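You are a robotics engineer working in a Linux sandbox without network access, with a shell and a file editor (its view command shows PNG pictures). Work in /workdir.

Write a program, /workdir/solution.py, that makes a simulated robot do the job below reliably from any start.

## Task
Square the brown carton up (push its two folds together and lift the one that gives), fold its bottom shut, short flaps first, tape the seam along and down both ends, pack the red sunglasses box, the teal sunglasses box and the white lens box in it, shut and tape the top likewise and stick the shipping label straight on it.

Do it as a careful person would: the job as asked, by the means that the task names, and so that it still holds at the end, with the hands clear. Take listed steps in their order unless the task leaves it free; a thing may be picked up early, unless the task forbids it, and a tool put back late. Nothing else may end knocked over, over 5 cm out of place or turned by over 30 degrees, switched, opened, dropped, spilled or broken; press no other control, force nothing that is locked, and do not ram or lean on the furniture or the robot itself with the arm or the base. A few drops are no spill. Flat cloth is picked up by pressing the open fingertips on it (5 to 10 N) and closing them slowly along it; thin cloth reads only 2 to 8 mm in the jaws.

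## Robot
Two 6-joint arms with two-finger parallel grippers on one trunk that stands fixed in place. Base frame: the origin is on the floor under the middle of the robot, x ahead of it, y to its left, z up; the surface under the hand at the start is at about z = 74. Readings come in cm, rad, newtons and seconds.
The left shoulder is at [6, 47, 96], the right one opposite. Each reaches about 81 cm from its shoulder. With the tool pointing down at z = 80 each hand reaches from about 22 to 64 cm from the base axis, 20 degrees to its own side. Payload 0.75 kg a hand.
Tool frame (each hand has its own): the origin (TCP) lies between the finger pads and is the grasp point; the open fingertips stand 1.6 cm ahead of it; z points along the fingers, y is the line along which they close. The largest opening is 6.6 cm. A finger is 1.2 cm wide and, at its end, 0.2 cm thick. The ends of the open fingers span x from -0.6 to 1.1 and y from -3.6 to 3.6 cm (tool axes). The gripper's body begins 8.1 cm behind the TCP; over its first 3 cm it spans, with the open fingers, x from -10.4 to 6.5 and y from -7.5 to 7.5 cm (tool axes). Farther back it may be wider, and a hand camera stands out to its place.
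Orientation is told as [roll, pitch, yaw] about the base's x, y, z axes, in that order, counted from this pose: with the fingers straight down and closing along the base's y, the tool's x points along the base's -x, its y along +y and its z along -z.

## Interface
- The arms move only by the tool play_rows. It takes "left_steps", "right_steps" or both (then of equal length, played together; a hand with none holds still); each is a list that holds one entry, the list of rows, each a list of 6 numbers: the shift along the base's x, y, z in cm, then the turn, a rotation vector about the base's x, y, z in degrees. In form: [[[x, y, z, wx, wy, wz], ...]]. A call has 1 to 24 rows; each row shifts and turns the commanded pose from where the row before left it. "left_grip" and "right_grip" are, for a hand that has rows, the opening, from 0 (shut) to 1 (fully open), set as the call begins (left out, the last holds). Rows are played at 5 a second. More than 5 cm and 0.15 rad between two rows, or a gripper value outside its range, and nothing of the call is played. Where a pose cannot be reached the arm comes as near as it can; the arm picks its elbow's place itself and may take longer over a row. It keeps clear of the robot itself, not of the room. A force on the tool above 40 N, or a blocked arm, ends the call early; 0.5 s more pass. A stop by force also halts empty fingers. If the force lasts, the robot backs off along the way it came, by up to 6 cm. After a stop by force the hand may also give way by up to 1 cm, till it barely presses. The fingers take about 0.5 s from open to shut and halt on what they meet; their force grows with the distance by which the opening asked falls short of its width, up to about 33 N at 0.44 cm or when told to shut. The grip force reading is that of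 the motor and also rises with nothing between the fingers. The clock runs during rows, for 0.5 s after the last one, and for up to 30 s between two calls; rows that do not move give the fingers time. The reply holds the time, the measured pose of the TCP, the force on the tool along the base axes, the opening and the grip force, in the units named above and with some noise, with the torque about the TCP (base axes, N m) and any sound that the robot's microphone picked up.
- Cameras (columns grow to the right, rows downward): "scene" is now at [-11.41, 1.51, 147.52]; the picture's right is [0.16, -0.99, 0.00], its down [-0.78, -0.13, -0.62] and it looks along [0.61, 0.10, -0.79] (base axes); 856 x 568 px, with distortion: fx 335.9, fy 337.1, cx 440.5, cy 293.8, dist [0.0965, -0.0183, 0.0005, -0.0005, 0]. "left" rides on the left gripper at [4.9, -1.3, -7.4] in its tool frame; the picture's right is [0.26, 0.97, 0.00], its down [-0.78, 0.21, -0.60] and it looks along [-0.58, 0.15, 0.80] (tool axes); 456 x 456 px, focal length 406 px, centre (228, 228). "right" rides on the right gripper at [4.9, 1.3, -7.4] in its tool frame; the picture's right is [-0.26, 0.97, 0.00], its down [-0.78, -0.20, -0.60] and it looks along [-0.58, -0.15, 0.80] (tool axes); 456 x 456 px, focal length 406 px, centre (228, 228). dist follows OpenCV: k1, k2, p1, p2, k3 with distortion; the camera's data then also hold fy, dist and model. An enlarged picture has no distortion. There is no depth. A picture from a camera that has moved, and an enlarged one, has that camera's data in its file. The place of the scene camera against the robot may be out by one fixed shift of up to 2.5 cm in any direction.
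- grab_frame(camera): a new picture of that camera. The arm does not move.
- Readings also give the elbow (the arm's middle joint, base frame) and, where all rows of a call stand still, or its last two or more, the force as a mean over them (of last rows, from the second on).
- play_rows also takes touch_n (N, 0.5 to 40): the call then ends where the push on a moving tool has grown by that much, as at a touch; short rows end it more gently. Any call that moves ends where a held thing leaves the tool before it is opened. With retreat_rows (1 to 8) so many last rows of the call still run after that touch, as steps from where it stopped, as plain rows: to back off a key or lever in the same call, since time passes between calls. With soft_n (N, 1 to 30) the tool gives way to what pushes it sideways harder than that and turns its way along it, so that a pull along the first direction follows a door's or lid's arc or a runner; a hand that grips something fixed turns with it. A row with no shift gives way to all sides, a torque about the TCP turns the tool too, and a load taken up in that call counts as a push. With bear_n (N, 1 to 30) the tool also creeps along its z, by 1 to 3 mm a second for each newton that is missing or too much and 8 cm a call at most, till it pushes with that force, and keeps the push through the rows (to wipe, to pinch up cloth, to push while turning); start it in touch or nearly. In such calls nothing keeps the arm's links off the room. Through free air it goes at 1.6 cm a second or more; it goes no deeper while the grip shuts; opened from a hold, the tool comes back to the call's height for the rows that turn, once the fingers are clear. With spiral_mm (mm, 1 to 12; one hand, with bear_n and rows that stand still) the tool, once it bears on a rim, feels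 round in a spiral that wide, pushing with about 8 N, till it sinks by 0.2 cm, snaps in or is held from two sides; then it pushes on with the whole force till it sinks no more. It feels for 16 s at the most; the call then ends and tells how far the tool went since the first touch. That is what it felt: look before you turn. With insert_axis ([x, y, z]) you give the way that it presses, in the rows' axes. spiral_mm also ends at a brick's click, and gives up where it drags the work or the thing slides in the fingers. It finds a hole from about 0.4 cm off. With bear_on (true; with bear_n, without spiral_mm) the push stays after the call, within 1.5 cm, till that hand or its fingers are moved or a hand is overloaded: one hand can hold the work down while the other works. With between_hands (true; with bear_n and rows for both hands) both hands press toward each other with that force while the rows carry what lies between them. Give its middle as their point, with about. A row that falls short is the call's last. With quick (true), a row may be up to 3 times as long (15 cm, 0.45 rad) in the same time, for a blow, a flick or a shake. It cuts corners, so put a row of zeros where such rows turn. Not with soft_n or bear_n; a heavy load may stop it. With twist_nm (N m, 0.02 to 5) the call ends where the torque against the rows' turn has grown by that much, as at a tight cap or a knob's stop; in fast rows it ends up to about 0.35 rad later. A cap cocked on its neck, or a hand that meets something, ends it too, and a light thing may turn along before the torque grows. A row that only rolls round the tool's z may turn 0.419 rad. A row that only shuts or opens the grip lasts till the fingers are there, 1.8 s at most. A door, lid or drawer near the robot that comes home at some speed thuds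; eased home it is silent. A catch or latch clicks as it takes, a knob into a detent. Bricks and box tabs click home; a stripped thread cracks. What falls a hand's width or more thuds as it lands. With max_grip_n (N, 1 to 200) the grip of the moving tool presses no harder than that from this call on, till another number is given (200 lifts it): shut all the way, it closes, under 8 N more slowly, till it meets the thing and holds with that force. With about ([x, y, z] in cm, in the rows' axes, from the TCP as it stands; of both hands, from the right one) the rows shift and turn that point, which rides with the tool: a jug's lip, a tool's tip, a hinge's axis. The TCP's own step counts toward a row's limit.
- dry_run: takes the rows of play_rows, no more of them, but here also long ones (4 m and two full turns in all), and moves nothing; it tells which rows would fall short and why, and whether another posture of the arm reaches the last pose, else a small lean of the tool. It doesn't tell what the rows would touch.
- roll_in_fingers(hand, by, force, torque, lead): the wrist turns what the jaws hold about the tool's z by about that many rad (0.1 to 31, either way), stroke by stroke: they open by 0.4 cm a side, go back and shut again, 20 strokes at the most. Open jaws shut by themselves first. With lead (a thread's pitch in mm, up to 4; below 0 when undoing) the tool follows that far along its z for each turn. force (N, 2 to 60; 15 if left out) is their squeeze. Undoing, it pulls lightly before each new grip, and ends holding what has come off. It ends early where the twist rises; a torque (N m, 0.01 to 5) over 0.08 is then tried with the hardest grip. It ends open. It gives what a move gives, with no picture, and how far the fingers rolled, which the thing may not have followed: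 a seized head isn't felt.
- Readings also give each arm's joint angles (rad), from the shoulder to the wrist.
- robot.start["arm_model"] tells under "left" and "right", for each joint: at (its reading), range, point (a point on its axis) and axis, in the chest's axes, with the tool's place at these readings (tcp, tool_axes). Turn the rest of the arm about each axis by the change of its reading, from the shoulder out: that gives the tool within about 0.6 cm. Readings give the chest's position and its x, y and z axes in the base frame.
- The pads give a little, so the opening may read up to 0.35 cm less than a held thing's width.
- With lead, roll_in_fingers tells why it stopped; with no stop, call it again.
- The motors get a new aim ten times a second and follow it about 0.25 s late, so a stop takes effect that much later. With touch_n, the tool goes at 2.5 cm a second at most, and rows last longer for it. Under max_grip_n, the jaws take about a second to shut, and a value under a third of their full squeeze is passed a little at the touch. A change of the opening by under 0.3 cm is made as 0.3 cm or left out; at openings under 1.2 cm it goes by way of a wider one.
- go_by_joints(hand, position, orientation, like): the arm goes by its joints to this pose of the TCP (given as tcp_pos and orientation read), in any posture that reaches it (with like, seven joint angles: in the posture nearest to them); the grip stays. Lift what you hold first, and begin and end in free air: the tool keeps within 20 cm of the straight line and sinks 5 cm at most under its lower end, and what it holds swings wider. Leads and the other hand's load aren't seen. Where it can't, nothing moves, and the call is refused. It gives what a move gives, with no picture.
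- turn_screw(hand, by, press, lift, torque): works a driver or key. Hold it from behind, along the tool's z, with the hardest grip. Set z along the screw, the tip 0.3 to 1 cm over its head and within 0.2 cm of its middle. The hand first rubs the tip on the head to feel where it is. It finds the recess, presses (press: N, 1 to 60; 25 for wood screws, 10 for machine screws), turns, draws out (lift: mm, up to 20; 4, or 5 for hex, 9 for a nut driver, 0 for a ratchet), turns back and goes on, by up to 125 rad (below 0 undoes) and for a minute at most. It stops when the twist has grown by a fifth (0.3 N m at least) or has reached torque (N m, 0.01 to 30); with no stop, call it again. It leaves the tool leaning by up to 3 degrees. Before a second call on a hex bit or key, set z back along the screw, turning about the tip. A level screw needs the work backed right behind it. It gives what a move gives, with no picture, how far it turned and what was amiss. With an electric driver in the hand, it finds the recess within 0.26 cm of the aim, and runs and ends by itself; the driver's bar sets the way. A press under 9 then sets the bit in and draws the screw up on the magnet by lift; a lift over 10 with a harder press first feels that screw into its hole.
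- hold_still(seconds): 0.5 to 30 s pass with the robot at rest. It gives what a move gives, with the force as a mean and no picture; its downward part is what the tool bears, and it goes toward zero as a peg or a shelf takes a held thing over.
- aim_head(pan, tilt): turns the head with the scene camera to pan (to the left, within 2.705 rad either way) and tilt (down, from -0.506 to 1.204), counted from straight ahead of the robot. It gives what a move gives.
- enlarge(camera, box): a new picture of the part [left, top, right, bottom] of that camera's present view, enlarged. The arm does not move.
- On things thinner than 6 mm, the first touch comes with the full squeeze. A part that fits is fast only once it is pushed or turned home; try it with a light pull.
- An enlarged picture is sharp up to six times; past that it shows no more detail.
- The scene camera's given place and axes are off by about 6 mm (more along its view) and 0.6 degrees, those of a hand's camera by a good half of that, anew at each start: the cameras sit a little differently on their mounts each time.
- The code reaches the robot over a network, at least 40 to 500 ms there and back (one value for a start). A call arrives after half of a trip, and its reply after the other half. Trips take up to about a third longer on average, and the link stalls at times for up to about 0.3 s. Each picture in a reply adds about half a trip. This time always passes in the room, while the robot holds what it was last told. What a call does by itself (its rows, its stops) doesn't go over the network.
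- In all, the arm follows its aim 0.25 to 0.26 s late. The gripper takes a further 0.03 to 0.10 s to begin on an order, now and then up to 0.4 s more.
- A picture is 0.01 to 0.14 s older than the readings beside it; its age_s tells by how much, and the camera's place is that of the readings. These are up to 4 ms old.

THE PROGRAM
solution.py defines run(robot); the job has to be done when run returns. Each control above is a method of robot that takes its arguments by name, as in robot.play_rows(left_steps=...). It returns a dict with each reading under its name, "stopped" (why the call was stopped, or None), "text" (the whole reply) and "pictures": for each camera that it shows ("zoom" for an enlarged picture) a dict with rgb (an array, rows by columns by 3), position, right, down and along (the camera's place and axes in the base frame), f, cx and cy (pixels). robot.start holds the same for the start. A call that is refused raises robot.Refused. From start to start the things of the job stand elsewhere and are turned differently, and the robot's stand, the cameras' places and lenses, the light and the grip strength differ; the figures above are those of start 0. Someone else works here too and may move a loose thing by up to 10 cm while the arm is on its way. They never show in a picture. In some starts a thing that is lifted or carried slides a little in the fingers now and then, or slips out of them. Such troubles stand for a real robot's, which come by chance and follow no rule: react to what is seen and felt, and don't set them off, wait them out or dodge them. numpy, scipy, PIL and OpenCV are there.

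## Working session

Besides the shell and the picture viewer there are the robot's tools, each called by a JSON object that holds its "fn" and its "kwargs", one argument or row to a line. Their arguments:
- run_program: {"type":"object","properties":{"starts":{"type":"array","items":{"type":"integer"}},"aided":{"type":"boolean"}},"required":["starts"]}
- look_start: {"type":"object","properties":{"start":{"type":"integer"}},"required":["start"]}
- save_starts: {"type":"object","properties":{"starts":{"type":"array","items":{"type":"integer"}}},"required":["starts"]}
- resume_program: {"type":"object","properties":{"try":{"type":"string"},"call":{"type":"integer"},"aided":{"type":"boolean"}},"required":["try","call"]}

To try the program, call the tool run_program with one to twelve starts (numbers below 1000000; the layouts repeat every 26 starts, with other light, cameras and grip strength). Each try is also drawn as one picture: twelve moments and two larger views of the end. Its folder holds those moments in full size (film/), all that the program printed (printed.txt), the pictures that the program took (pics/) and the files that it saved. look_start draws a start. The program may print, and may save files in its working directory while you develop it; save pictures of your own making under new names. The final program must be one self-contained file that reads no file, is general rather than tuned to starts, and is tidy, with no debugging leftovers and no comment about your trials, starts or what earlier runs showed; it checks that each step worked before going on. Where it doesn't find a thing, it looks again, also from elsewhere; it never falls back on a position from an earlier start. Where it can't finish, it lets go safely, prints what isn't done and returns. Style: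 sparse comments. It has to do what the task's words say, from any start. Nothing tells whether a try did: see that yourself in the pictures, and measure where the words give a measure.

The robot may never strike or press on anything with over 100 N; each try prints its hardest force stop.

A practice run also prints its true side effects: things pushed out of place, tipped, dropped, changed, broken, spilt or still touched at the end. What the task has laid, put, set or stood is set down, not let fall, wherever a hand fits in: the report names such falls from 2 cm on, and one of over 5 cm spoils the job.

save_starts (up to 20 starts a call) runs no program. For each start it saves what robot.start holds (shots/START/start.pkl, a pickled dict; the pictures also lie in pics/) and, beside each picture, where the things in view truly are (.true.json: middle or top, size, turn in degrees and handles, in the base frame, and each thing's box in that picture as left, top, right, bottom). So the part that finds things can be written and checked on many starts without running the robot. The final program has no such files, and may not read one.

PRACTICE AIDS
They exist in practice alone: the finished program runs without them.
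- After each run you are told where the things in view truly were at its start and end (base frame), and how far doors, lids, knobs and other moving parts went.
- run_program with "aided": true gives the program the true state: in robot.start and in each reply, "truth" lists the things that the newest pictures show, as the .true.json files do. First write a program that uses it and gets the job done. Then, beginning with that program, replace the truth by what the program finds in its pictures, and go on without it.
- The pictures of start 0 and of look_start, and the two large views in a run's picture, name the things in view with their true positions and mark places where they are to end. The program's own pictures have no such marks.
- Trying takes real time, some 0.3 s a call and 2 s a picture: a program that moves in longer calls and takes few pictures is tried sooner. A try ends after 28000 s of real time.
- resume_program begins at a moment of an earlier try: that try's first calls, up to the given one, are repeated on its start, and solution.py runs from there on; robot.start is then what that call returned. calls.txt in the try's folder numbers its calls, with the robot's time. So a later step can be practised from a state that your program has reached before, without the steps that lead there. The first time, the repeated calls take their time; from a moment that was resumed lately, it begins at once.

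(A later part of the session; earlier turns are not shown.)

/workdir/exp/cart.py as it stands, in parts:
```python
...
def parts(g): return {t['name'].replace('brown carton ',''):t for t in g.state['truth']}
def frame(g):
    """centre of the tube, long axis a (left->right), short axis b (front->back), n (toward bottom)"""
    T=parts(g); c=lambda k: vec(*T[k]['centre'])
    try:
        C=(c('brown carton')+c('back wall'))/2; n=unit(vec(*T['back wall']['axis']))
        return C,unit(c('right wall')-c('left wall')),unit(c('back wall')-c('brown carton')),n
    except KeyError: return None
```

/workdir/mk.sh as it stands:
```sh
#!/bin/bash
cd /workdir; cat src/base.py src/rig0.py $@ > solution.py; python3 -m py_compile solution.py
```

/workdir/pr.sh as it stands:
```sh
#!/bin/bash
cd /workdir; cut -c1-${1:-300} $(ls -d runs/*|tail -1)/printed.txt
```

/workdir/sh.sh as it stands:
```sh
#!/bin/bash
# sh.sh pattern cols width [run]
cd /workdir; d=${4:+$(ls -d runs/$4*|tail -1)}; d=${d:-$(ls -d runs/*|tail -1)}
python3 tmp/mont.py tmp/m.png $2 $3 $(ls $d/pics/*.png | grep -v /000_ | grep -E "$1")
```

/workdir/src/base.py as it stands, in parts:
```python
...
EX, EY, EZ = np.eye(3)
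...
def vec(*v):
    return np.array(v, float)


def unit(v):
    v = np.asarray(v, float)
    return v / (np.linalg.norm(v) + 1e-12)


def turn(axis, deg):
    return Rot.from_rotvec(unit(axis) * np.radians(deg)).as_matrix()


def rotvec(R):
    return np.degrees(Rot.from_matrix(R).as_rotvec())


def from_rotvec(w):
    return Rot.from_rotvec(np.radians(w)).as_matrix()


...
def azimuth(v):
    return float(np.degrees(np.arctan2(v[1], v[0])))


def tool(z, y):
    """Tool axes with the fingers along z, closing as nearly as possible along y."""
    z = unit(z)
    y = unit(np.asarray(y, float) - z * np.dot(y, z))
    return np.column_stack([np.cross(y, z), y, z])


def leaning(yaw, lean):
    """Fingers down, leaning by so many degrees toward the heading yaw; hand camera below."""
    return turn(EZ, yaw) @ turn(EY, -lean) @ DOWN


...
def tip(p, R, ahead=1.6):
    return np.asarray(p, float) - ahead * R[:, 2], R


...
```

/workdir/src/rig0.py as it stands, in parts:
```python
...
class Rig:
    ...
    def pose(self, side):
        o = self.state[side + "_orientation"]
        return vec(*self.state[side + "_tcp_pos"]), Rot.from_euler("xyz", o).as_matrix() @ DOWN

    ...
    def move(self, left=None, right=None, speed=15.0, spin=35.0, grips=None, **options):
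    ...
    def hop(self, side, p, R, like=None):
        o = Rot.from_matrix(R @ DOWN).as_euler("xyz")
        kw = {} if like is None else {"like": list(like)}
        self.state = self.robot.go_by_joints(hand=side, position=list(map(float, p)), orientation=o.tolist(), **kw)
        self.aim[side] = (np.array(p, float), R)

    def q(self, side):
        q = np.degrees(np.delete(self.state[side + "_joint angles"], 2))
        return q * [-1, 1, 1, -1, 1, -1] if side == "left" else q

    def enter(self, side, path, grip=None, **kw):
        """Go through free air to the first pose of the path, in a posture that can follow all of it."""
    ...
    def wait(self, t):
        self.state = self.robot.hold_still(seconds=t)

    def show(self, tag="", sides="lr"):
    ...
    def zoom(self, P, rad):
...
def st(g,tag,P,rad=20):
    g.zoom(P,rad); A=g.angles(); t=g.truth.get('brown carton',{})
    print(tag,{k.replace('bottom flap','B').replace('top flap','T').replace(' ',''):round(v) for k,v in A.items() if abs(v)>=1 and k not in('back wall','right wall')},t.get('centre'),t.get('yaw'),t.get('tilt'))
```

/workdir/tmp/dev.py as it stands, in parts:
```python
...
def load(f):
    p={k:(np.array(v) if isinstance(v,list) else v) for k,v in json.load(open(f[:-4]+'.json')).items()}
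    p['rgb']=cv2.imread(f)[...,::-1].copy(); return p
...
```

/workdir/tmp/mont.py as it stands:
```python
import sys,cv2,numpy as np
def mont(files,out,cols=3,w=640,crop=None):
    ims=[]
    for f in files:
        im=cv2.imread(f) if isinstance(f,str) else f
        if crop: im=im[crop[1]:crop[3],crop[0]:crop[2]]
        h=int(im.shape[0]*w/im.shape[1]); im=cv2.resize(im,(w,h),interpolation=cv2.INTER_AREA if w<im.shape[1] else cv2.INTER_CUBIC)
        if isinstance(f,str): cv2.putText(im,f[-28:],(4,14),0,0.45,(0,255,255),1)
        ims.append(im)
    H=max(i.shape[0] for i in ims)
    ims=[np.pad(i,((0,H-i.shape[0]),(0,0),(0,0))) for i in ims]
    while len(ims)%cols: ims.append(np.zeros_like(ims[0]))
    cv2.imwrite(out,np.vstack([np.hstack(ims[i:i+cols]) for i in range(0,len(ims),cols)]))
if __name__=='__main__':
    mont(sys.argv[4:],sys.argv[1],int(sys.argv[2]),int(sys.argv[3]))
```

View /workdir/start0/pics/000_scene.png

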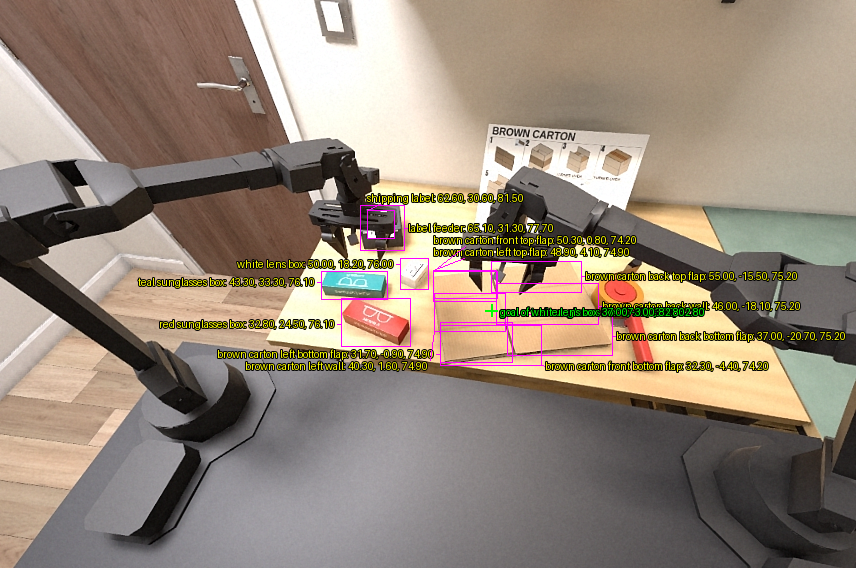

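```bash
cd /workdir; cat shots/5/pics/*scene.true.json | python3 -c "
import json,sys
d=json.load(sys.stdin)
for t in (d if isinstance(d,list) else d.get('things',d)): print(t)
"; ./pr.sh 400; ls runs/025_start5 runs/025_start5/film runs/025_start5/pics | head -60
```

```text
{'name': 'brown carton', 'centre': [49.9, -6.0, 74.2], 'size': [24.0, 10.1, 0.4], 'yaw': -90.0, 'tilt': 0, 'foot_top_z': [74.0, 74.3]}
{'name': 'red sunglasses box', 'centre': [38.6, 12.4, 76.1], 'size': [16.0, 5.4, 4.2], 'yaw': -156.0, 'tilt': 0, 'foot_top_z': [74.0, 78.2], 'box': [326, 307, 383, 388]}
{'name': 'brown carton inside', 'top': [45.4, -6.0, 82.8], 'size': [22.8, 15.8], 'yaw': -90.0}
{'name': 'teal sunglasses box', 'centre': [40.8, 28.2, 76.1], 'size': [16.0, 5.4, 4.2], 'yaw': 39.0, 'tilt': 0, 'foot_top_z': [74.0, 78.2], 'box': [239, 307, 311, 382]}
{'name': 'white lens box', 'centre': [66.0, 11.1, 76.0], 'size': [7.0, 5.0, 4.0], 'yaw': -141.0, 'tilt': 0, 'foot_top_z': [74.0, 78.0], 'box': [347, 235, 383, 270]}
{'name': 'shipping label', 'centre': [65.9, 24.0, 81.5], 'size': [7.6, 11.4, 0.0], 'yaw': -90.0, 'tilt': 0, 'foot_top_z': [81.4, 81.6], 'box': [285, 220, 326, 256]}
{'name': 'brown carton left bottom flap', 'centre': [40.9, -2.5, 74.9], 'handles': [[37.4, -5.2, 75.0]], 'moves': 'turns', 'axis': [0.0, -1.0, 0.03], 'pivot': [45.2, -2.5, 74.9], 'now': 0.0, 'shut_open': [90.0, 0.0], 'box': [387, 315, 467, 356]}
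{'name': 'brown carton front bottom flap', 'centre': [40.5, -6.0, 74.2], 'handles': [[37.0, -2.1, 74.2]], 'moves': 'turns', 'axis': [0.0, 1.0, 0.0], 'pivot': [44.8, -6.0, 74.2], 'now': 0.0, 'shut_open': [90.0, 0.0], 'box': [387, 319, 501, 358]}
{'name': 'brown carton left wall', 'centre': [49.9, -2.5, 74.9], 'moves': 'turns', 'axis': [-1.0, 0.0, 0.0], 'pivot': [49.9, -11.0, 75.0], 'now': 2.0, 'shut_open': [90.0, 0.0], 'box': [386, 283, 464, 322]}
{'name': 'brown carton back bottom flap', 'centre': [40.5, -23.0, 75.2], 'handles': [[37.0, -26.9, 75.2]], 'moves': 'turns', 'axis': [0.0, -1.0, 0.0], 'pivot': [44.8, -23.0, 75.2], 'now': 0.0, 'shut_open': [90.0, 0.0], 'box': [466, 310, 584, 351]}
{'name': 'brown carton right bottom flap', 'centre': [40.9, -26.5, 74.5], 'handles': [[37.4, -23.8, 74.4]], 'moves': 'turns', 'axis': [0.0, 1.0, -0.03], 'pivot': [45.2, -26.5, 74.5], 'now': -0.0, 'shut_open': [90.0, 0.0], 'box': [503, 346, 545, 350]}
{'name': 'label feeder', 'centre': [68.5, 24.0, 77.7], 'size': [12.0, 11.8, 7.5], 'yaw': -90.0, 'tilt': 0, 'foot_top_z': [74.0, 81.5], 'box': [278, 214, 341, 269]}
{'name': 'brown carton back wall', 'centre': [49.9, -23.0, 75.2], 'moves': 'turns', 'axis': [-1.0, 0.0, 0.0], 'pivot': [49.9, -35.0, 75.0], 'now': 178.0, 'shut_open': [90.0, 0.0], 'box': [459, 275, 574, 318]}
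{'name': 'brown carton left top flap', 'centre': [58.9, -2.5, 74.9], 'handles': [[62.4, -2.5, 74.9]], 'moves': 'turns', 'axis': [0.0, 1.0, -0.03], 'pivot': [54.6, -2.5, 74.9], 'now': 0.0, 'shut_open': [90.0, 0.0], 'box': [388, 257, 459, 289]}
{'name': 'brown carton front top flap', 'centre': [59.3, -6.0, 74.2], 'handles': [[62.8, -6.0, 74.2]], 'moves': 'turns', 'axis': [0.0, -1.0, 0.0], 'pivot': [55.0, -6.0, 74.2], 'now': 0.0, 'shut_open': [90.0, 0.0], 'box': [455, 259, 460, 283]}
{'name': 'brown carton back top flap', 'centre': [59.3, -23.0, 75.2], 'handles': [[62.8, -23.0, 75.2]], 'moves': 'turns', 'axis': [0.0, 1.0, 0.0], 'pivot': [55.0, -23.0, 75.2], 'now': 0.0, 'shut_open': [90.0, 0.0], 'box': [457, 251, 560, 282]}
lying {'leftwall': 58, 'frontB': 1} [49.2, -4.3, 76.2] -104.0 9
[np.float64(-21.695076567444488), np.float64(-21.695076567444488)]
   hop right direct -185 options [-54, -22]
in t=86 | r p[37.1 -7.9 90. ] e[-0.28 -0.07 -0.25] r[-0.2  0.5 -0.2] F[0.2 1.2 2. ] g6.59 q[100. -75.  50.]
in {'frontB': 1, 'leftwall': 58, 'frontT': 1} [49.2, -4.3, 76.2] -104.0 9
pinch t=88 | r p[37.2 -8.  89.9] e[-0.18 -0.18 -0.33] r[-0.6  0.1 -0. ] F[0.1 0.2 2.1] g0.29 q[100. -75.  50.]
lift {'backB': -6, 'frontB': 1, 'leftwall': 27, 'frontT': 3} [44.2, -1.0, 85.4] -100.0 56
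hang {'backB': -6, 'leftwall': 12, 'frontT': 3} [46.7, 0.1, 87.8] -96.0 75
(array([47.7 , -8.3 , 88.85]), array([-0.12, -0.99,  0.06]), array([ 0.12, -0.99,  0.12]), array([-0.25,  0.09,  0.96]))
down {'backB': -6, 'leftwall': 12, 'frontT': 3} [46.3, 0.8, 87.4] -94.0 77
(array([47.6 , -7.65, 87.95]), array([-0.09, -1.  ,  0.01]), array([ 0.15, -0.99,  0.06]), array([-0.22,  0.03,  0.98]))
free {'leftwall': 42, 'frontT': 2} [42.9, 1.5, 85.7] -98.0 60
(array([47.1, -5.4, 88.7]), array([-0.15, -0.99, -0.01]), array([ 0.49, -0.8 ,  0.35]), array([-0.5 ,  0.07,  0.86]))
runs/025_start5:
calls.txt
film
film.png
pics
printed.txt
solution.py

runs/025_start5/film:
00_50s.png
01_70s.png
02_70s.png
03_75s.png
04_79s.png
05_79s.png
06_86s.png
07_86s.png
08_91s.png
09_98s.png
10_98s.png
11_99s.png

runs/025_start5/pics:
045_zoom.json
045_zoom.png
047_scene.json
047_scene.png
048_zoom.json
048_zoom.png
052_zoom.json
052_zoom.png
056_zoom.json
056_zoom.png
058_zoom.json
058_zoom.png
060_zoom.json
060_zoom.png
064_zoom.json
064_zoom.png
```

```bash
cd /workdir; ./sh.sh 'zoom' 3 520; ls -la tmp/m.png
```

```text
-rw-r--r-- 1 agent agent 1679517 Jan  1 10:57 tmp/m.png
```

View /workdir/tmp/m.png

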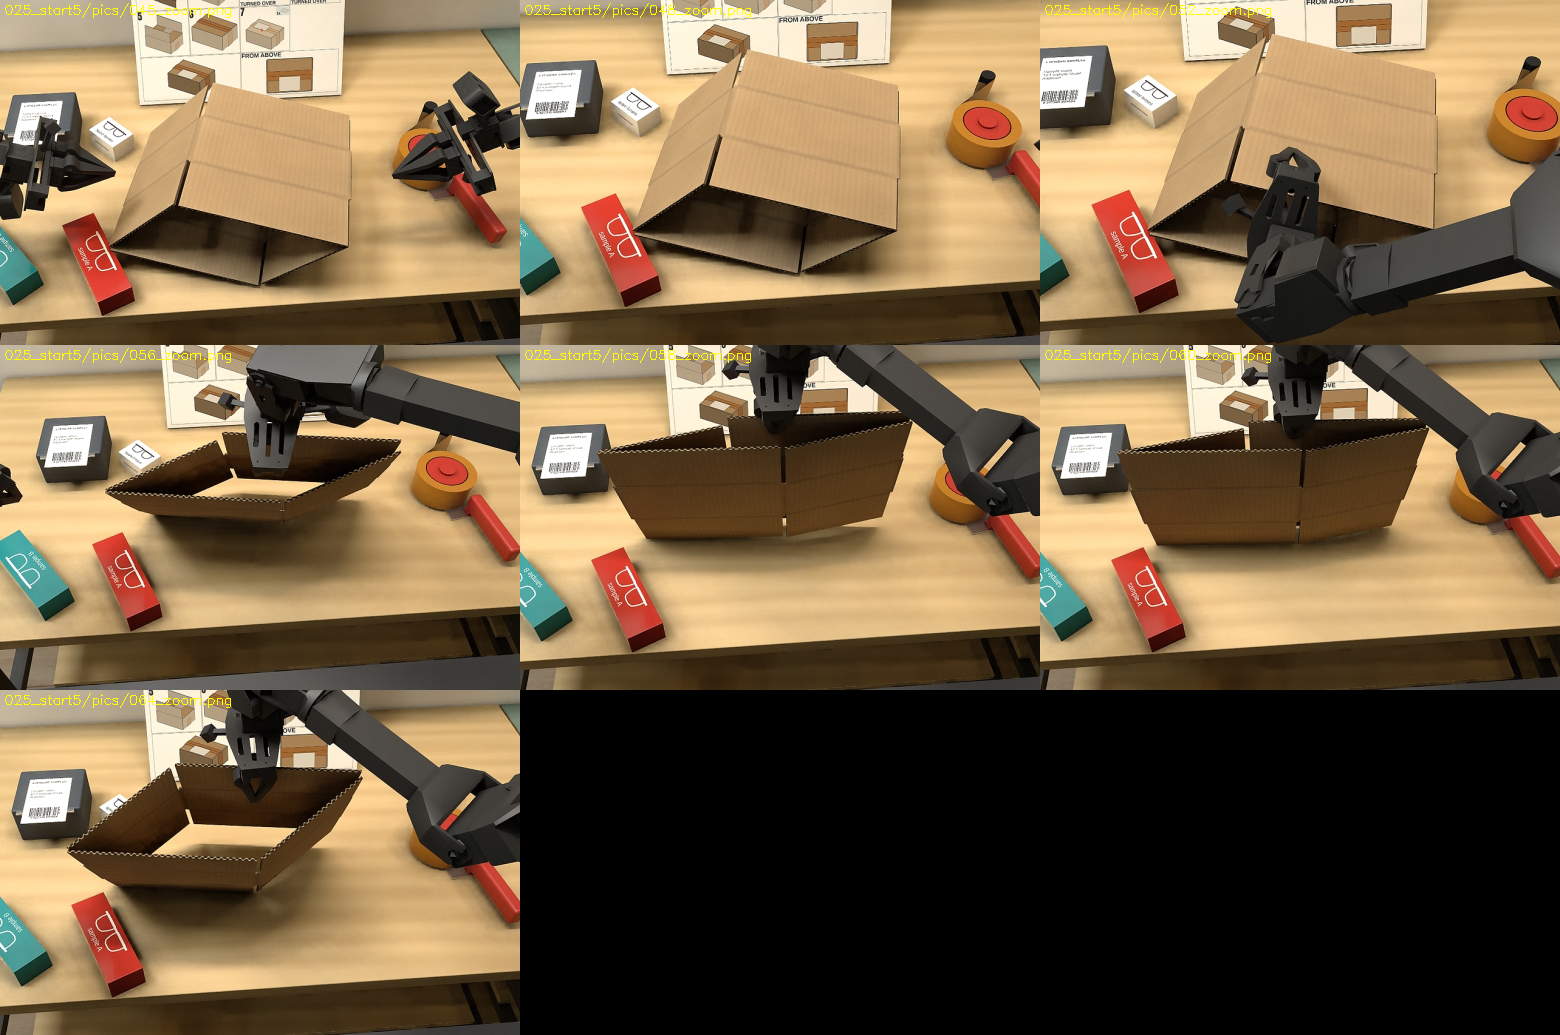

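```bash
cd /workdir
cat tmp/dev.py; cat > tmp/lay.py <<'E'
import json,glob,numpy as np,cv2
im=np.full((3*430,5*400,3),255,np.uint8)
for k in range(13):
    T={}
    for f in glob.glob(f'shots/{k}/pics/*.true.json'):
        d=json.load(open(f)); d=d if isinstance(d,list) else d.get('things',d)
        for t in d: T[t['name']]=t
    ox,oy=(k%5)*400+170,(k//5)*430+330
    px=lambda x,y:(int(ox-3*y),int(oy-3*x))
    def rect(c,sz,yaw,col):
        a=np.array([np.cos(np.radians(yaw)),np.sin(np.radians(yaw))]); b=np.array([-a[1],a[0]])
        P=[np.array(c[:2])+i*a*sz[0]/2+j*b*sz[1]/2 for i,j in((1,1),(1,-1),(-1,-1),(-1,1))]
        cv2.polylines(im,[np.array([px(*p) for p in P])],True,col,2)
    for n,col in(('red sunglasses box',(0,0,255)),('teal sunglasses box',(160,160,0)),('white lens box',(120,120,120)),('label feeder',(0,0,0)),('red tape gun',(0,120,255))):
        if n in T: rect(T[n]['centre'],T[n]['size'],T[n]['yaw'],col)
    c=T['brown carton']; y=np.radians(c['yaw']); m=np.array(c['centre'][:2])+8.5*np.array([np.cos(y),np.sin(y)])
    rect(m,(41,27.2),c['yaw'],(30,80,140)); print(k,np.round(m),c['yaw'],[ (n[:4],T[n]['centre'][:2],T[n]['yaw']) for n in ('red tape gun','label feeder') if n in T])
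    for s in(47,-47):
        cv2.circle(im,px(6,s),4,(0,0,0),-1); cv2.ellipse(im,px(6,s),(180,180),0,270 if s>0 else 180,360 if s>0 else 270,(200,200,200),1)
    cv2.line(im,px(17,55),px(17,-70),(0,0,0),1); cv2.line(im,px(0,0),px(80,0),(220,220,220),1); cv2.putText(im,str(k),px(85,50),0,.8,(0,0,0),2)
cv2.imwrite('tmp/m.png',cv2.resize(im,None,fx=.75,fy=.75,interpolation=cv2.INTER_AREA))
E
python3 tmp/lay.py
```

```text
import sys,json,glob,os; sys.path[:0]=['/workdir/src','/workdir/tmp']
from base import *
from mont import mont
np.set_printoptions(suppress=True,precision=2,linewidth=200)
def load(f):
    p={k:(np.array(v) if isinstance(v,list) else v) for k,v in json.load(open(f[:-4]+'.json')).items()}
    p['rgb']=cv2.imread(f)[...,::-1].copy(); return p
def ortho(p,o,a,b,sa,sb,step,lines=1):
    im=sample(p,grid(np.array(o,float),a,b,sa,sb,step))[...,::-1].copy()
    ov=im.copy()
    if lines:
        for s in np.arange(np.ceil(sa[0]),sa[1],lines):
            u=int(round((s-sa[0])/step)); cv2.line(ov,(u,0),(u,im.shape[0]),(255,255,0) if s%5==0 else (255,255,255),1)
            if s%5==0: cv2.putText(im,'%d'%s,(u+2,12),0,.45,(255,0,0),1);cv2.putText(ov,'%d'%s,(u+2,12),0,.45,(255,0,0),1)
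        for s in np.arange(np.ceil(sb[0]),sb[1],lines):
            u=int(round((s-sb[0])/step)); cv2.line(ov,(0,u),(im.shape[1],u),(255,255,0) if s%5==0 else (255,255,255),1)
            if s%5==0: cv2.putText(im,'%d'%s,(2,u-2),0,.45,(255,0,0),1);cv2.putText(ov,'%d'%s,(2,u-2),0,.45,(255,0,0),1)
    return cv2.addWeighted(im,.7,ov,.3,0)
def last(): return sorted(glob.glob('/workdir/runs/*'))[-1]
0 [ 44. -10.] -74.0 [('labe', [65.1, 31.3], -75.0)]
1 [ 37. -21.] -76.0 [('labe', [60.9, 22.4], -93.0)]Traceback (most recent call last):
  File "/workdir/tmp/lay.py", line 16, in <module>
    c=T['brown carton']; y=np.radians(c['yaw']); m=np.array(c['centre'][:2])+8.5*np.array([np.cos(y),np.sin(y)])
      ~^^^^^^^^^^^^^^^^
KeyError: 'brown carton'
```

View /workdir/tmp/m.png

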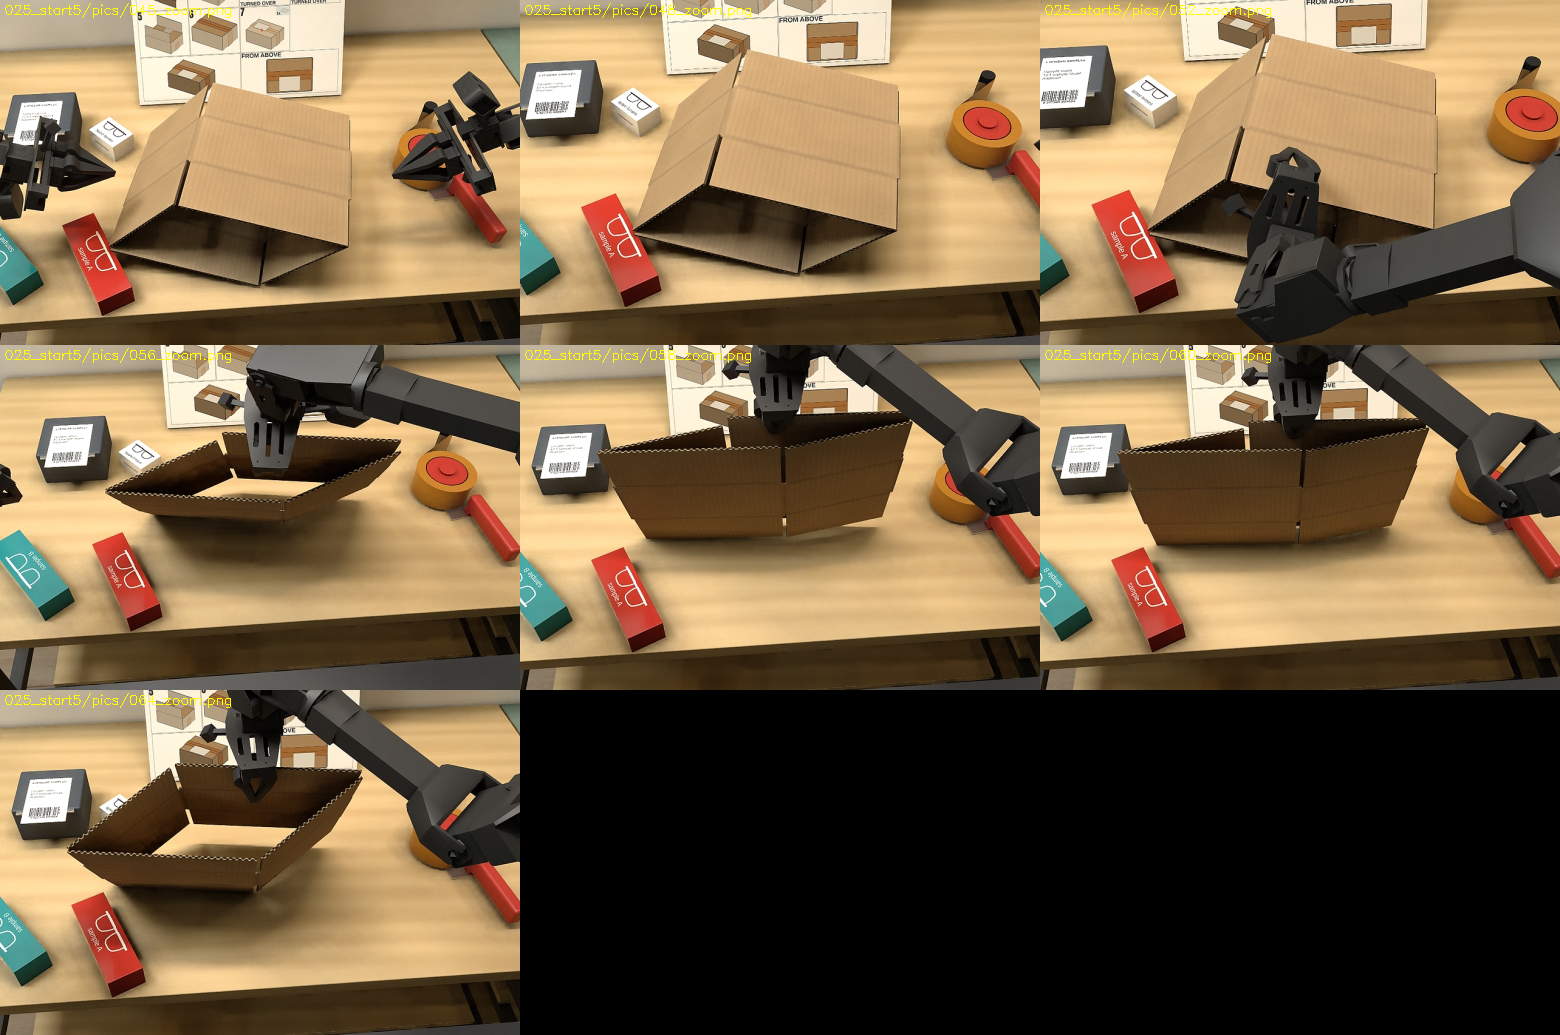

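```bash
cd /workdir; python3 - <<'E'
s=open('tmp/lay.py').read()
s=s.replace("    c=T['brown carton'];","    if 'brown carton' not in T:\n        w=T['brown carton back wall']; yy=np.degrees(np.arctan2(w['axis'][1],w['axis'][0]))+90; T['brown carton']={'yaw':yy,'centre':np.array(w['centre'][:2])-17*np.array([np.cos(np.radians(yy)),np.sin(np.radians(yy))])}\n    c=T['brown carton'];")
open('tmp/lay.py','w').write(s)
E
python3 tmp/lay.py
```

```text
0 [ 44. -10.] -74.0 [('labe', [65.1, 31.3], -75.0)]
1 [ 37. -21.] -76.0 [('labe', [60.9, 22.4], -93.0)]
2 [ 50. -28.] 259.02775976218834 [('red ', [47.7, -55.5], 5.0)]
3 [ 35. -28.] -96.0 [('labe', [52.7, 17.8], -101.0)]
4 [ 40. -32.] 270.0 [('red ', [48.3, -63.4], 20.0), ('labe', [59.8, 13.5], -73.0)]
5 [ 50. -14.] -90.0 [('labe', [68.5, 24.0], -90.0)]
6 [ 33. -16.] 265.9958270592906 [('labe', [59.2, 26.2], -102.0)]
7 [ 42. -17.] 246.27160892404746 [('labe', [63.1, 26.2], -78.0)]
8 [ 36. -26.] -81.0 [('red ', [46.5, -63.6], 18.0)]
9 [ 33. -22.] -91.0 [('labe', [62.4, 19.2], -89.0)]
10 [ 45. -24.] -64.0 [('red ', [49.2, -54.6], 16.0), ('labe', [65.5, 14.4], -83.0)]
11 [ 51. -25.] -96.0 []
12 [ 45. -35.] -77.90524292298792 []
```

View /workdir/tmp/m.png

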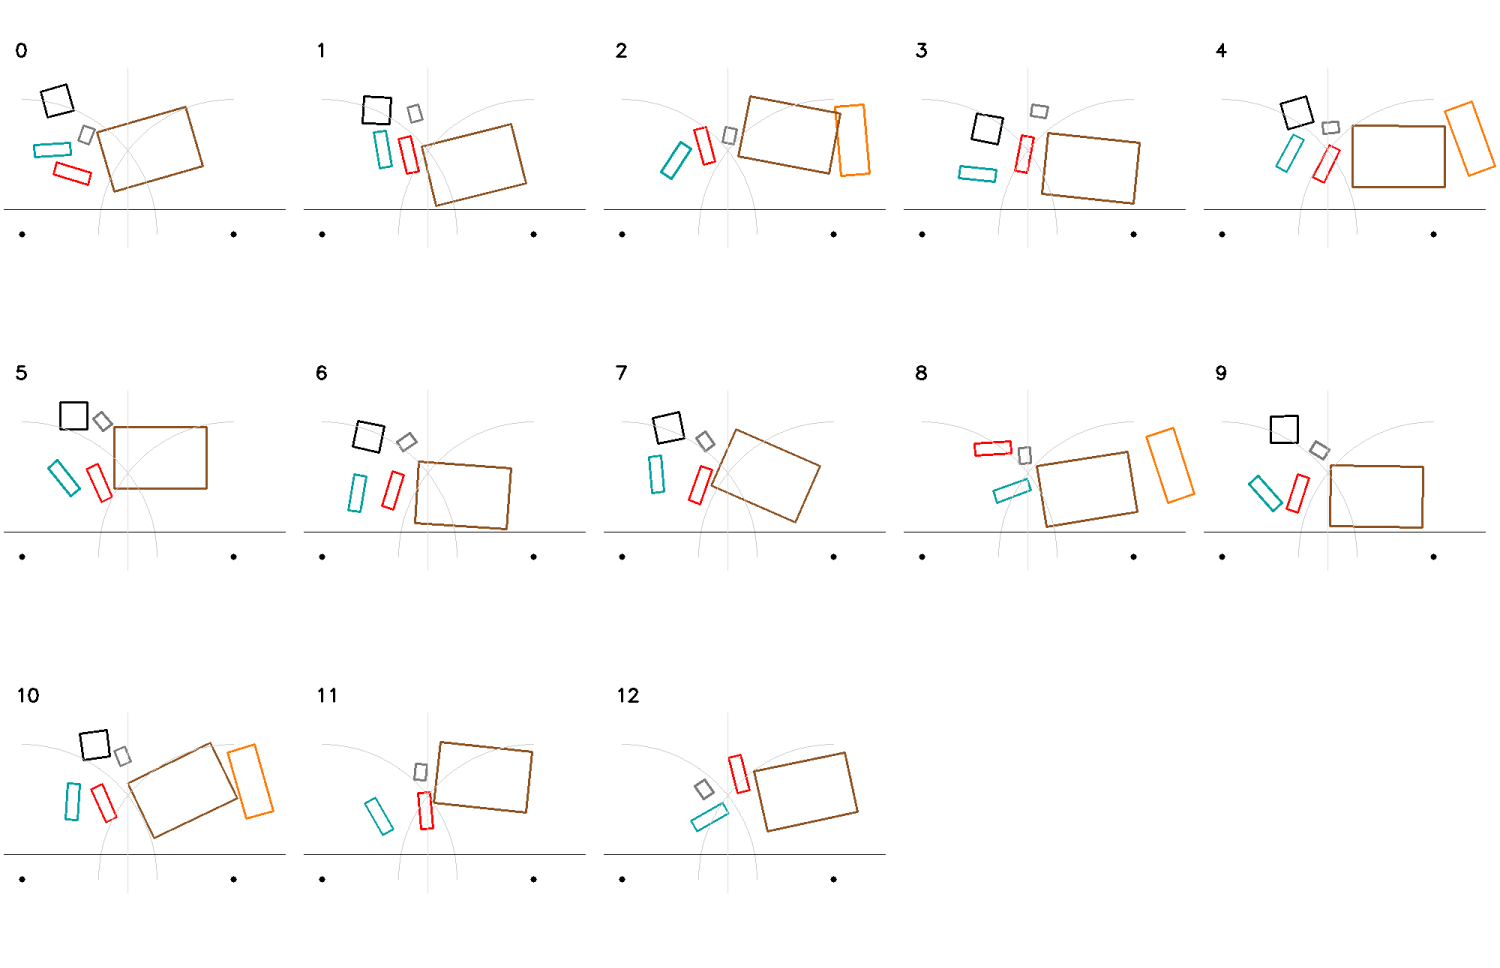

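```bash
cd /workdir; cut -c1-150 runs/025_start5/calls.txt | tail -24; cat > exp/e18.py <<'E'
def run(robot):
    g=Rig(robot)
    p,R=g.pose('right'); print(R)
    k=np.sign(R[2,1])
    R2=tool(-EZ,-k*EX*-1) if False else tool(-EZ,k*EX)
    w=rotvec(R2@R.T); print(w)
    W=[(p+vec(2,0,6),from_rotvec(.2*w)@R),(vec(44,-10,104),from_rotvec(.55*w)@R),(vec(47,-10,107),R2)]
    g.move(right=W[:2],speed=6,spin=20); st(g,'lift',vec(45,-10,88),25)
    g.move(right=W[2],speed=6,spin=20); g.wait(1); st(g,'hang',vec(42,-10,88),25); print(frame(g)); g.show('','r')
    g.move(right=(vec(47,-10,99),R2),speed=3); st(g,'down',vec(42,-10,88),25); print(frame(g)); g.show('','r')
    g.move(right=g.aim['right'],grips={'right':.6}); g.move(right=(vec(47,-10,110),None)); st(g,'free',vec(42,-10,88),25); print(frame(g))
E
./mk.sh exp/cart.py exp/e18.py
```

```text
25 50.6 s enlarge
26 53.3 s play_rows
27 53.6 s enlarge
28 69.6 s hold_still
29 72.4 s play_rows
30 72.7 s enlarge
31 75.3 s play_rows
32 75.5 s enlarge
33 78.5 s play_rows
34 78.8 s grab_frame
35 79.2 s enlarge
36 83.3 s go_by_joints
37 85.9 s play_rows
38 86.2 s enlarge
39 87.8 s play_rows
40 91.2 s play_rows
41 91.5 s enlarge
42 93.8 s play_rows
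43 94.0 s enlarge
44 95.6 s play_rows
45 95.9 s enlarge
46 97.5 s play_rows
47 98.6 s play_rows
48 98.9 s enlarge
```

{"fn": "resume_program", "kwargs": {
  "try": "025_start5",
  "call": 39,
  "aided": true
}}

```text
start 5: the program ran to its end; ended at 103 s after 11 calls; force stops 0; side effects: none; picture: runs/026_start5/film.png
truly, at the start (base frame, cm): brown carton middle [49.9, -6.0, 74.2], turned -90.0 degrees; red sunglasses box middle [38.6, 12.4, 76.1], turned -156.0 degrees; brown carton inside top [45.4, -6.0, 82.8], turned -90.0 degrees; teal sunglasses box middle [40.8, 28.2, 76.1], turned 39.0 degrees; white lens box middle [66.0, 11.1, 76.0], turned -141.0 degrees; shipping label middle [65.9, 24.0, 81.5], turned -90.0 degrees; brown carton left bottom flap middle [40.9, -2.5, 74.9], turned to 0.0 degrees (shut 90.0, open 0.0); brown carton front bottom flap middle [40.5, -6.0, 74.2], turned to 0.0 degrees (shut 90.0, open 0.0); brown carton left wall middle [49.9, -2.5, 74.9], turned to 2.0 degrees (shut 90.0, open 0.0); brown carton back bottom flap middle [40.5, -23.0, 75.2], turned to 0.0 degrees (shut 90.0, open 0.0); brown carton right bottom flap middle [40.9, -26.5, 74.5], turned to -0.0 degrees (shut 90.0, open 0.0); label feeder middle [68.5, 24.0, 77.7], turned -90.0 degrees; brown carton back wall middle [49.9, -23.0, 75.2], turned to 178.0 degrees (shut 90.0, open 0.0); brown carton left top flap middle [58.9, -2.5, 74.9], turned to 0.0 degrees (shut 90.0, open 0.0); brown carton front top flap middle [59.3, -6.0, 74.2], turned to 0.0 degrees (shut 90.0, open 0.0); brown carton back top flap middle [59.3, -23.0, 75.2], turned to 0.0 degrees (shut 90.0, open 0.0)
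truly, at the end (base frame, cm): brown carton middle [30.2, -12.2, 87.6], turned -92.0 degrees; red sunglasses box middle [38.4, 12.6, 76.1], turned -156.0 degrees; brown carton inside top [38.9, -12.4, 92.1], turned -92.0 degrees; teal sunglasses box middle [40.8, 28.2, 76.1], turned 39.0 degrees; white lens box middle [66.3, 11.4, 76.0], turned -138.0 degrees; shipping label middle [65.9, 24.0, 81.5], turned -90.0 degrees; brown carton back bottom flap middle [46.8, -16.8, 97.0], turned to 1.4 degrees (shut 90.0, open 0.0); brown carton left bottom flap middle [39.0, -2.4, 96.6], turned to 0.1 degrees (shut 90.0, open 0.0); brown carton back wall middle [46.9, -16.8, 87.6], turned to 104.2 degrees (shut 90.0, open 0.0); brown carton front bottom flap middle [30.3, -12.2, 97.0], turned to 1.2 degrees (shut 90.0, open 0.0); brown carton left wall middle [39.0, -2.3, 87.6], turned to 75.8 degrees (shut 90.0, open 0.0); brown carton right bottom flap middle [38.1, -26.7, 96.6], turned to 0.4 degrees (shut 90.0, open 0.0); brown carton right wall middle [38.1, -26.7, 87.6], turned to 75.8 degrees (shut 90.0, open 0.0); brown carton left top flap middle [39.0, -2.3, 78.7], turned to -0.3 degrees (shut 90.0, open 0.0); brown carton front top flap middle [30.3, -12.2, 78.3], turned to 1.3 degrees (shut 90.0, open 0.0); brown carton right top flap middle [38.1, -26.6, 78.7], turned to 0.7 degrees (shut 90.0, open 0.0)
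truly, parts that move: brown carton left bottom flap turns from 90 (shut) to 0 (open) degrees: 0 at the start, 0 to 0.1 on the way, 0.1 at the end; brown carton front bottom flap turns from 90 (shut) to 0 (open) degrees: 0 at the start, 0 to 1.3 on the way, 1.2 at the end; brown carton left wall turns from 90 (shut) to 0 (open) degrees: 2 at the start, 2 to 75.8 on the way, 75.8 at the end; brown carton back bottom flap turns from 90 (shut) to 0 (open) degrees: 0 at the start, -8.8 to 1.4 on the way, 1.4 at the end; brown carton right bottom flap turns from 90 (shut) to 0 (open) degrees: -0 at the start, -0 to 0.5 on the way, 0.4 at the end; brown carton back wall turns from 90 (shut) to 0 (open) degrees: 178 at the start, 104.2 to 178 on the way, 104.2 at the end; brown carton left top flap turns from 90 (shut) to 0 (open) degrees: 0 at the start, -0.3 to 0 on the way, -0.3 at the end; brown carton front top flap turns from 90 (shut) to 0 (open) degrees: 0 at the start, 0 to 2.7 on the way, 1.3 at the end
[[ 0.25  0.25  0.93]
 [ 0.96 -0.21 -0.2 ]
 [ 0.15  0.94 -0.3 ]]
[ 1.88 73.13 18.03]
lift {'backB': -5, 'frontB': 1, 'leftwall': 52} None None None
hang {'backB': -3, 'frontB': 1, 'leftwall': 75, 'frontT': 1} [31.3, -10.8, 89.7] -96.0 76
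None
 t=96 | r p[ 46.1  -9.8 105.4] e[0.01 0.   0.05] r[ 0.1 -0.  -0. ] F[-4.3 -5.1 -4.7] g0.25 q[ 172. -105.  -44.]
down {'backB': 1, 'frontB': 1, 'leftwall': 75, 'frontT': 2} [30.1, -11.2, 88.5] -94.0 85
(array([ 38.3, -13.9,  89.4]), array([-0.07, -0.99,  0.09]), array([ 0.94, -0.31,  0.1 ]), array([-0.08,  0.09,  0.99]))
 t=99 | r p[ 46.7  -9.9 101.8] e[0. 0. 0.] r[0. 0. 0.] F[-1.3 -1.6  0. ] g0.25 q[ 175. -103.  -46.] right hand out of reach, approached as far as the arm can: row 8 (row 8: joint 4, 5 at its end (1 is at the shoulder); short by 0.5 cm and 0.052 rad)
free {'backB': 1, 'frontB': 1, 'leftwall': 76, 'frontT': 1} [30.2, -12.2, 87.6] -92.0 90
(array([ 38.55, -14.5 ,  87.6 ]), array([-0.04, -1.  ,  0.  ]), array([ 0.96, -0.27,  0.  ]), array([0., 0., 1.]))
```

```bash
cd /workdir
tail -3 runs/026_start5/calls.txt; cat > exp/stand.py <<'E'
class Box:
    def __init__(s,g,end='bottom'):
        s.g=g; s.T={}; s.end=end; s.C=vec(39,-14,87.6); s.look()
    def look(s,tag='',rad=24,at=None):
        s.g.zoom(s.C+vec(0,0,2) if at is None else at,rad); T=parts(s.g); s.T.update(T)
        T.update({k.replace('brown carton ',''):v for k,v in s.g.truth.items()}); s.T.update(T)
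        c=lambda k: vec(*s.T[k]['centre'])
        try:
            s.L,s.R,s.F,s.B=c('left wall'),c('right wall'),c('brown carton'),c('back wall')
            s.C=(s.F+s.B)/2; s.a=unit(s.R-s.L); s.b=unit(s.B-s.F)
        except KeyError as e: print('missing',e)
        A={k:T[k]['now'] for k in T if 'now' in T[k] and k not in('back wall','right wall')}
        print(tag,{k.replace('bottom flap','B').replace('top flap','T').replace(' ',''):round(v) for k,v in sorted(A.items()) if abs(v)>=2},s.C,T.get('brown carton',{}).get('yaw'),T.get('brown carton',{}).get('tilt'))
E
cat > exp/e19.py <<'E'
def run(robot):
    g=Rig(robot)
    g.hop('right',vec(38,-36,110),leaning(90,30)@turn(EZ,180),like=[.3,0,0,1.5,0,1.2,-1.2]); print(g.q('right'))
    B=Box(g)
    HL,HR=[vec(*B.T[k+' bottom flap']['pivot']) for k in('left','right')]
    u=unit(np.cross(EZ,B.b)*-1); u*=np.sign(u@B.a); print(HL,HR,u)
    def at(H,u,t,r=6.5):
        lean=np.interp(t,[0,90,130,160],[35,25,10,0]); t=np.radians(t)
        return tip(H+r*(np.sin(t)*u+np.cos(t)*EZ),leaning(azimuth(u),lean)@turn(EZ,180))
    L=lambda t,r=6.5:at(HL,u,t,r); R=lambda t,r=6.5:at(HR,-u,t,r)
    g.enter('left',[L(-25,12),L(-20),L(90),L(160)],0); g.enter('right',[R(-25,12),R(-20),R(90),R(160)],0)
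    g.move(left=L(-20),right=R(-20)); g.show('pre')
    last=-20
    for t in (30,60,90,120):
        ts=np.linspace(last,t,4)[1:]; last=t
        g.move(left=[L(x) for x in ts],right=[R(x) for x in ts],speed=5); B.look(t); g.show()
    ts=[100,80,60,40,20]
    g.move(left=[L(x) for x in ts],right=[R(x) for x in ts],speed=5); B.look('back')
    ts=[40,60,80,100,120,135,150,160]
    g.move(left=[L(x) for x in ts],right=[R(x) for x in ts],speed=5); B.look('160'); g.show()
    ts=[140,120,100,80,60,40,20]
    g.move(left=[L(x) for x in ts],right=[R(x) for x in ts],speed=5); B.look('back')
    g.wait(10); B.look('later')
E
./mk.sh exp/cart.py exp/stand.py exp/e19.py
```

```text
48 101.0 s play_rows
49 102.0 s play_rows
50 102.3 s enlarge
```

{"fn": "resume_program", "kwargs": {
  "try": "026_start5",
  "call": 50,
  "aided": true
}}

```text
start 5: the program ran to its end; ended at 136 s after 22 calls; force stops 0; side effects: none; picture: runs/027_start5/film.png
truly, at the start (base frame, cm): brown carton middle [49.9, -6.0, 74.2], turned -90.0 degrees; red sunglasses box middle [38.6, 12.4, 76.1], turned -156.0 degrees; brown carton inside top [45.4, -6.0, 82.8], turned -90.0 degrees; teal sunglasses box middle [40.8, 28.2, 76.1], turned 39.0 degrees; white lens box middle [66.0, 11.1, 76.0], turned -141.0 degrees; shipping label middle [65.9, 24.0, 81.5], turned -90.0 degrees; brown carton left bottom flap middle [40.9, -2.5, 74.9], turned to 0.0 degrees (shut 90.0, open 0.0); brown carton front bottom flap middle [40.5, -6.0, 74.2], turned to 0.0 degrees (shut 90.0, open 0.0); brown carton left wall middle [49.9, -2.5, 74.9], turned to 2.0 degrees (shut 90.0, open 0.0); brown carton back bottom flap middle [40.5, -23.0, 75.2], turned to 0.0 degrees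 (shut 90.0, open 0.0); brown carton right bottom flap middle [40.9, -26.5, 74.5], turned to -0.0 degrees (shut 90.0, open 0.0); label feeder middle [68.5, 24.0, 77.7], turned -90.0 degrees; brown carton back wall middle [49.9, -23.0, 75.2], turned to 178.0 degrees (shut 90.0, open 0.0); brown carton left top flap middle [58.9, -2.5, 74.9], turned to 0.0 degrees (shut 90.0, open 0.0); brown carton front top flap middle [59.3, -6.0, 74.2], turned to 0.0 degrees (shut 90.0, open 0.0); brown carton back top flap middle [59.3, -23.0, 75.2], turned to 0.0 degrees (shut 90.0, open 0.0)
truly, at the end (base frame, cm): brown carton middle [40.8, -6.9, 87.6], turned -119.0 degrees; red sunglasses box middle [38.4, 12.6, 76.1], turned -156.0 degrees; teal sunglasses box middle [40.8, 28.2, 76.1], turned 39.0 degrees; white lens box middle [66.3, 11.4, 76.0], turned -138.0 degrees; shipping label middle [65.9, 24.0, 81.5], turned -90.0 degrees; brown carton right bottom flap middle [41.4, -23.1, 96.6], turned to 0.4 degrees (shut 90.0, open 0.0); brown carton left bottom flap middle [53.4, -1.9, 96.6], turned to 0.1 degrees (shut 90.0, open 0.0); brown carton right wall middle [41.4, -23.1, 87.6], turned to 78.8 degrees (shut 90.0, open 0.0); brown carton back bottom flap middle [54.0, -18.1, 97.0], turned to -0.6 degrees (shut 90.0, open 0.0); brown carton front bottom flap middle [40.8, -6.9, 97.0], turned to 1.1 degrees (shut 90.0, open 0.0); brown carton left wall middle [53.4, -1.9, 87.6], turned to 78.8 degrees (shut 90.0, open 0.0); brown carton back wall middle [54.0, -18.1, 87.6], turned to 101.2 degrees (shut 90.0, open 0.0); brown carton right top flap middle [41.4, -23.1, 78.7], turned to 0.7 degrees (shut 90.0, open 0.0); brown carton left top flap middle [53.4, -1.9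, 78.7], turned to -0.3 degrees (shut 90.0, open 0.0); brown carton back top flap middle [54.0, -18.1, 78.3], turned to 0.3 degrees (shut 90.0, open 0.0); brown carton front top flap middle [40.8, -6.9, 78.3], turned to 0.9 degrees (shut 90.0, open 0.0)
truly, parts that move: brown carton left bottom flap turns from 90 (shut) to 0 (open) degrees: 0 at the start, 0 to 0.1 on the way, 0.1 at the end; brown carton front bottom flap turns from 90 (shut) to 0 (open) degrees: 0 at the start, 0 to 1.3 on the way, 1.1 at the end; brown carton left wall turns from 90 (shut) to 0 (open) degrees: 2 at the start, 2 to 78.8 on the way, 78.8 at the end; brown carton back bottom flap turns from 90 (shut) to 0 (open) degrees: 0 at the start, -8.8 to 1.4 on the way, -0.6 at the end; brown carton right bottom flap turns from 90 (shut) to 0 (open) degrees: -0 at the start, -0 to 0.5 on the way, 0.4 at the end; brown carton back wall turns from 90 (shut) to 0 (open) degrees: 178 at the start, 101.2 to 178 on the way, 101.2 at the end; brown carton left top flap turns from 90 (shut) to 0 (open) degrees: 0 at the start, -0.3 to 0 on the way, -0.3 at the end; brown carton front top flap turns from 90 (shut) to 0 (open) degrees: 0 at the start, 0 to 2.7 on the way, 0.9 at the end
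[ 1.89 -5.67 95.91 30.08 90.13 91.9 ]
 {'leftwall': 79} [ 47.4 -12.5  87.6] -119.0 90
[53.4 -1.9 92.3] [ 41.4 -23.1  92.3] [-0.65 -0.76  0.  ]
pre t=114 | l p[ 51.    8.6 102.6] e[0. 0. 0.] r[0. 0. 0.] F[-0.1 -0.4 -0.2] g0.00 q[ 34. 102. 117.] | r p[ 38.  -27.3 103.4] e[0. 0. 0.] r[0. 0. 0.] F[ 0.3 -0.6  2.6] g0.00 q[ 20.  47. 145.] left hand out of reach, approached as far as the arm can: row 1 (row 1: the arm is stretched; short by 2.5 cm and 0.105 rad)
30 {'leftwall': 79} [ 47.4 -12.5  87.6] -119.0 90
 t=116 | l p[ 51.    8.6 102.4] e[0. 0. 0.] r[0. 0. 0.] F[-0.5 -0.2 -0.3] g0.00 q[ 34. 102. 117.] | r p[ 38.2 -27.1 102.9] e[0. 0. 0.] r[0. 0. 0.] F[-0.2 -1.   2.1] g0.00 q[ 20.  46. 145.] left hand out of reach, approached as far as the arm can: row 1 (row 1: the arm is stretched; short by 0.9 cm and 0.035 rad)
60 {'leftwall': 79} [ 47.4 -12.5  87.6] -119.0 90
 t=117 | l p[ 51.    8.6 102.6] e[0. 0. 0.] r[0. 0. 0.] F[-0.8  0.5 -0.1] g0.00 q[ 34. 101. 117.] | r p[ 38.3 -26.6 102.4] e[0. 0. 0.] r[0. 0. 0.] F[-1.2 -0.6  0.1] g0.00 q[ 20.  45. 145.] left hand out of reach, approached as far as the arm can: row 1 (row 1: the arm is stretched; short by 1.0 cm and 0.035 rad)
90 {'leftwall': 79} [ 47.4 -12.5  87.6] -119.0 90
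 t=118 | l p[ 50.9   8.4 102.1] e[0. 0. 0.] r[0. 0. 0.] F[ 2.1 -0.8  0.8] g0.00 q[ 34. 100. 116.] | r p[ 38.7 -26.2 101.7] e[0. 0. 0.] r[0. 0. 0.] F[-3.8 -1.8 -1.1] g0.00 q[ 19.  45. 146.] left hand out of reach, approached as far as the arm can: row 1 (row 1: the arm is stretched; short by 0.7 cm and 0.017 rad)
120 {'leftwall': 79} [ 47.4 -12.5  87.6] -119.0 90
 t=120 | l p[ 50.8   8.1 102.7] e[0. 0. 0.] r[0. 0. 0.] F[-1.4  1.5  0.9] g0.00 q[ 33. 100. 116.] | r p[ 39.  -25.8 101.2] e[0. 0. 0.] r[0. 0. 0.] F[-2.9 -2.1 -1.3] g0.00 q[ 19.  45. 146.] left hand out of reach, approached as far as the arm can: row 1 (row 1: the arm is stretched; short by 0.6 cm and 0.017 rad)
back {'leftwall': 79} [ 47.4 -12.5  87.6] -119.0 90
160 {'leftwall': 79} [ 47.4 -12.5  87.6] -119.0 90
 t=123 | l p[ 50.7   7.9 102.3] e[0. 0. 0.] r[0. 0. 0.] F[-0.1  0.1  0.4] g0.00 q[ 33. 101. 116.] | r p[ 39.5 -25.1 100.5] e[0. 0. 0.] r[0. 0. 0.] F[-3.9 -2.1  0. ] g0.00 q[ 17.  44. 148.] left hand out of reach, approached as far as the arm can: row 1 (row 1: the arm is stretched; short by 0.9 cm and 0.035 rad)
back {'leftwall': 79} [ 47.4 -12.5  87.6] -119.0 90
later {'leftwall': 79} [ 47.4 -12.5  87.6] -119.0 90
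```

```bash
cd /workdir; python3 - <<'E'
s=open('exp/e19.py').read()
s=s.replace("    g.hop('right',vec(38,-36,110)","    g.move(right=(vec(40,-25,116),None)); g.move(right=(vec(35,-40,116),None)); B=Box(g)\n    g.hop('right',vec(30,-45,112)")
s=s.replace("return tip(H+r*(np.sin(t)*u+np.cos(t)*EZ),leaning(azimuth(u),lean)@turn(EZ,180))","return tip(H+r*(np.sin(t)*u+np.cos(t)*EZ),turn(np.cross(EZ,out),-12)@leaning(azimuth(u),lean)@turn(EZ,180))")
s=s.replace("def at(H,u,t,r=6.5):","def at(H,u,t,r=6.5):\n        out=unit(np.cross(u,EZ)); out*=np.sign(out[0])")
open('exp/e19.py','w').write(s)
E
./mk.sh exp/cart.py exp/stand.py exp/e19.py
```

```text
(no output)
```

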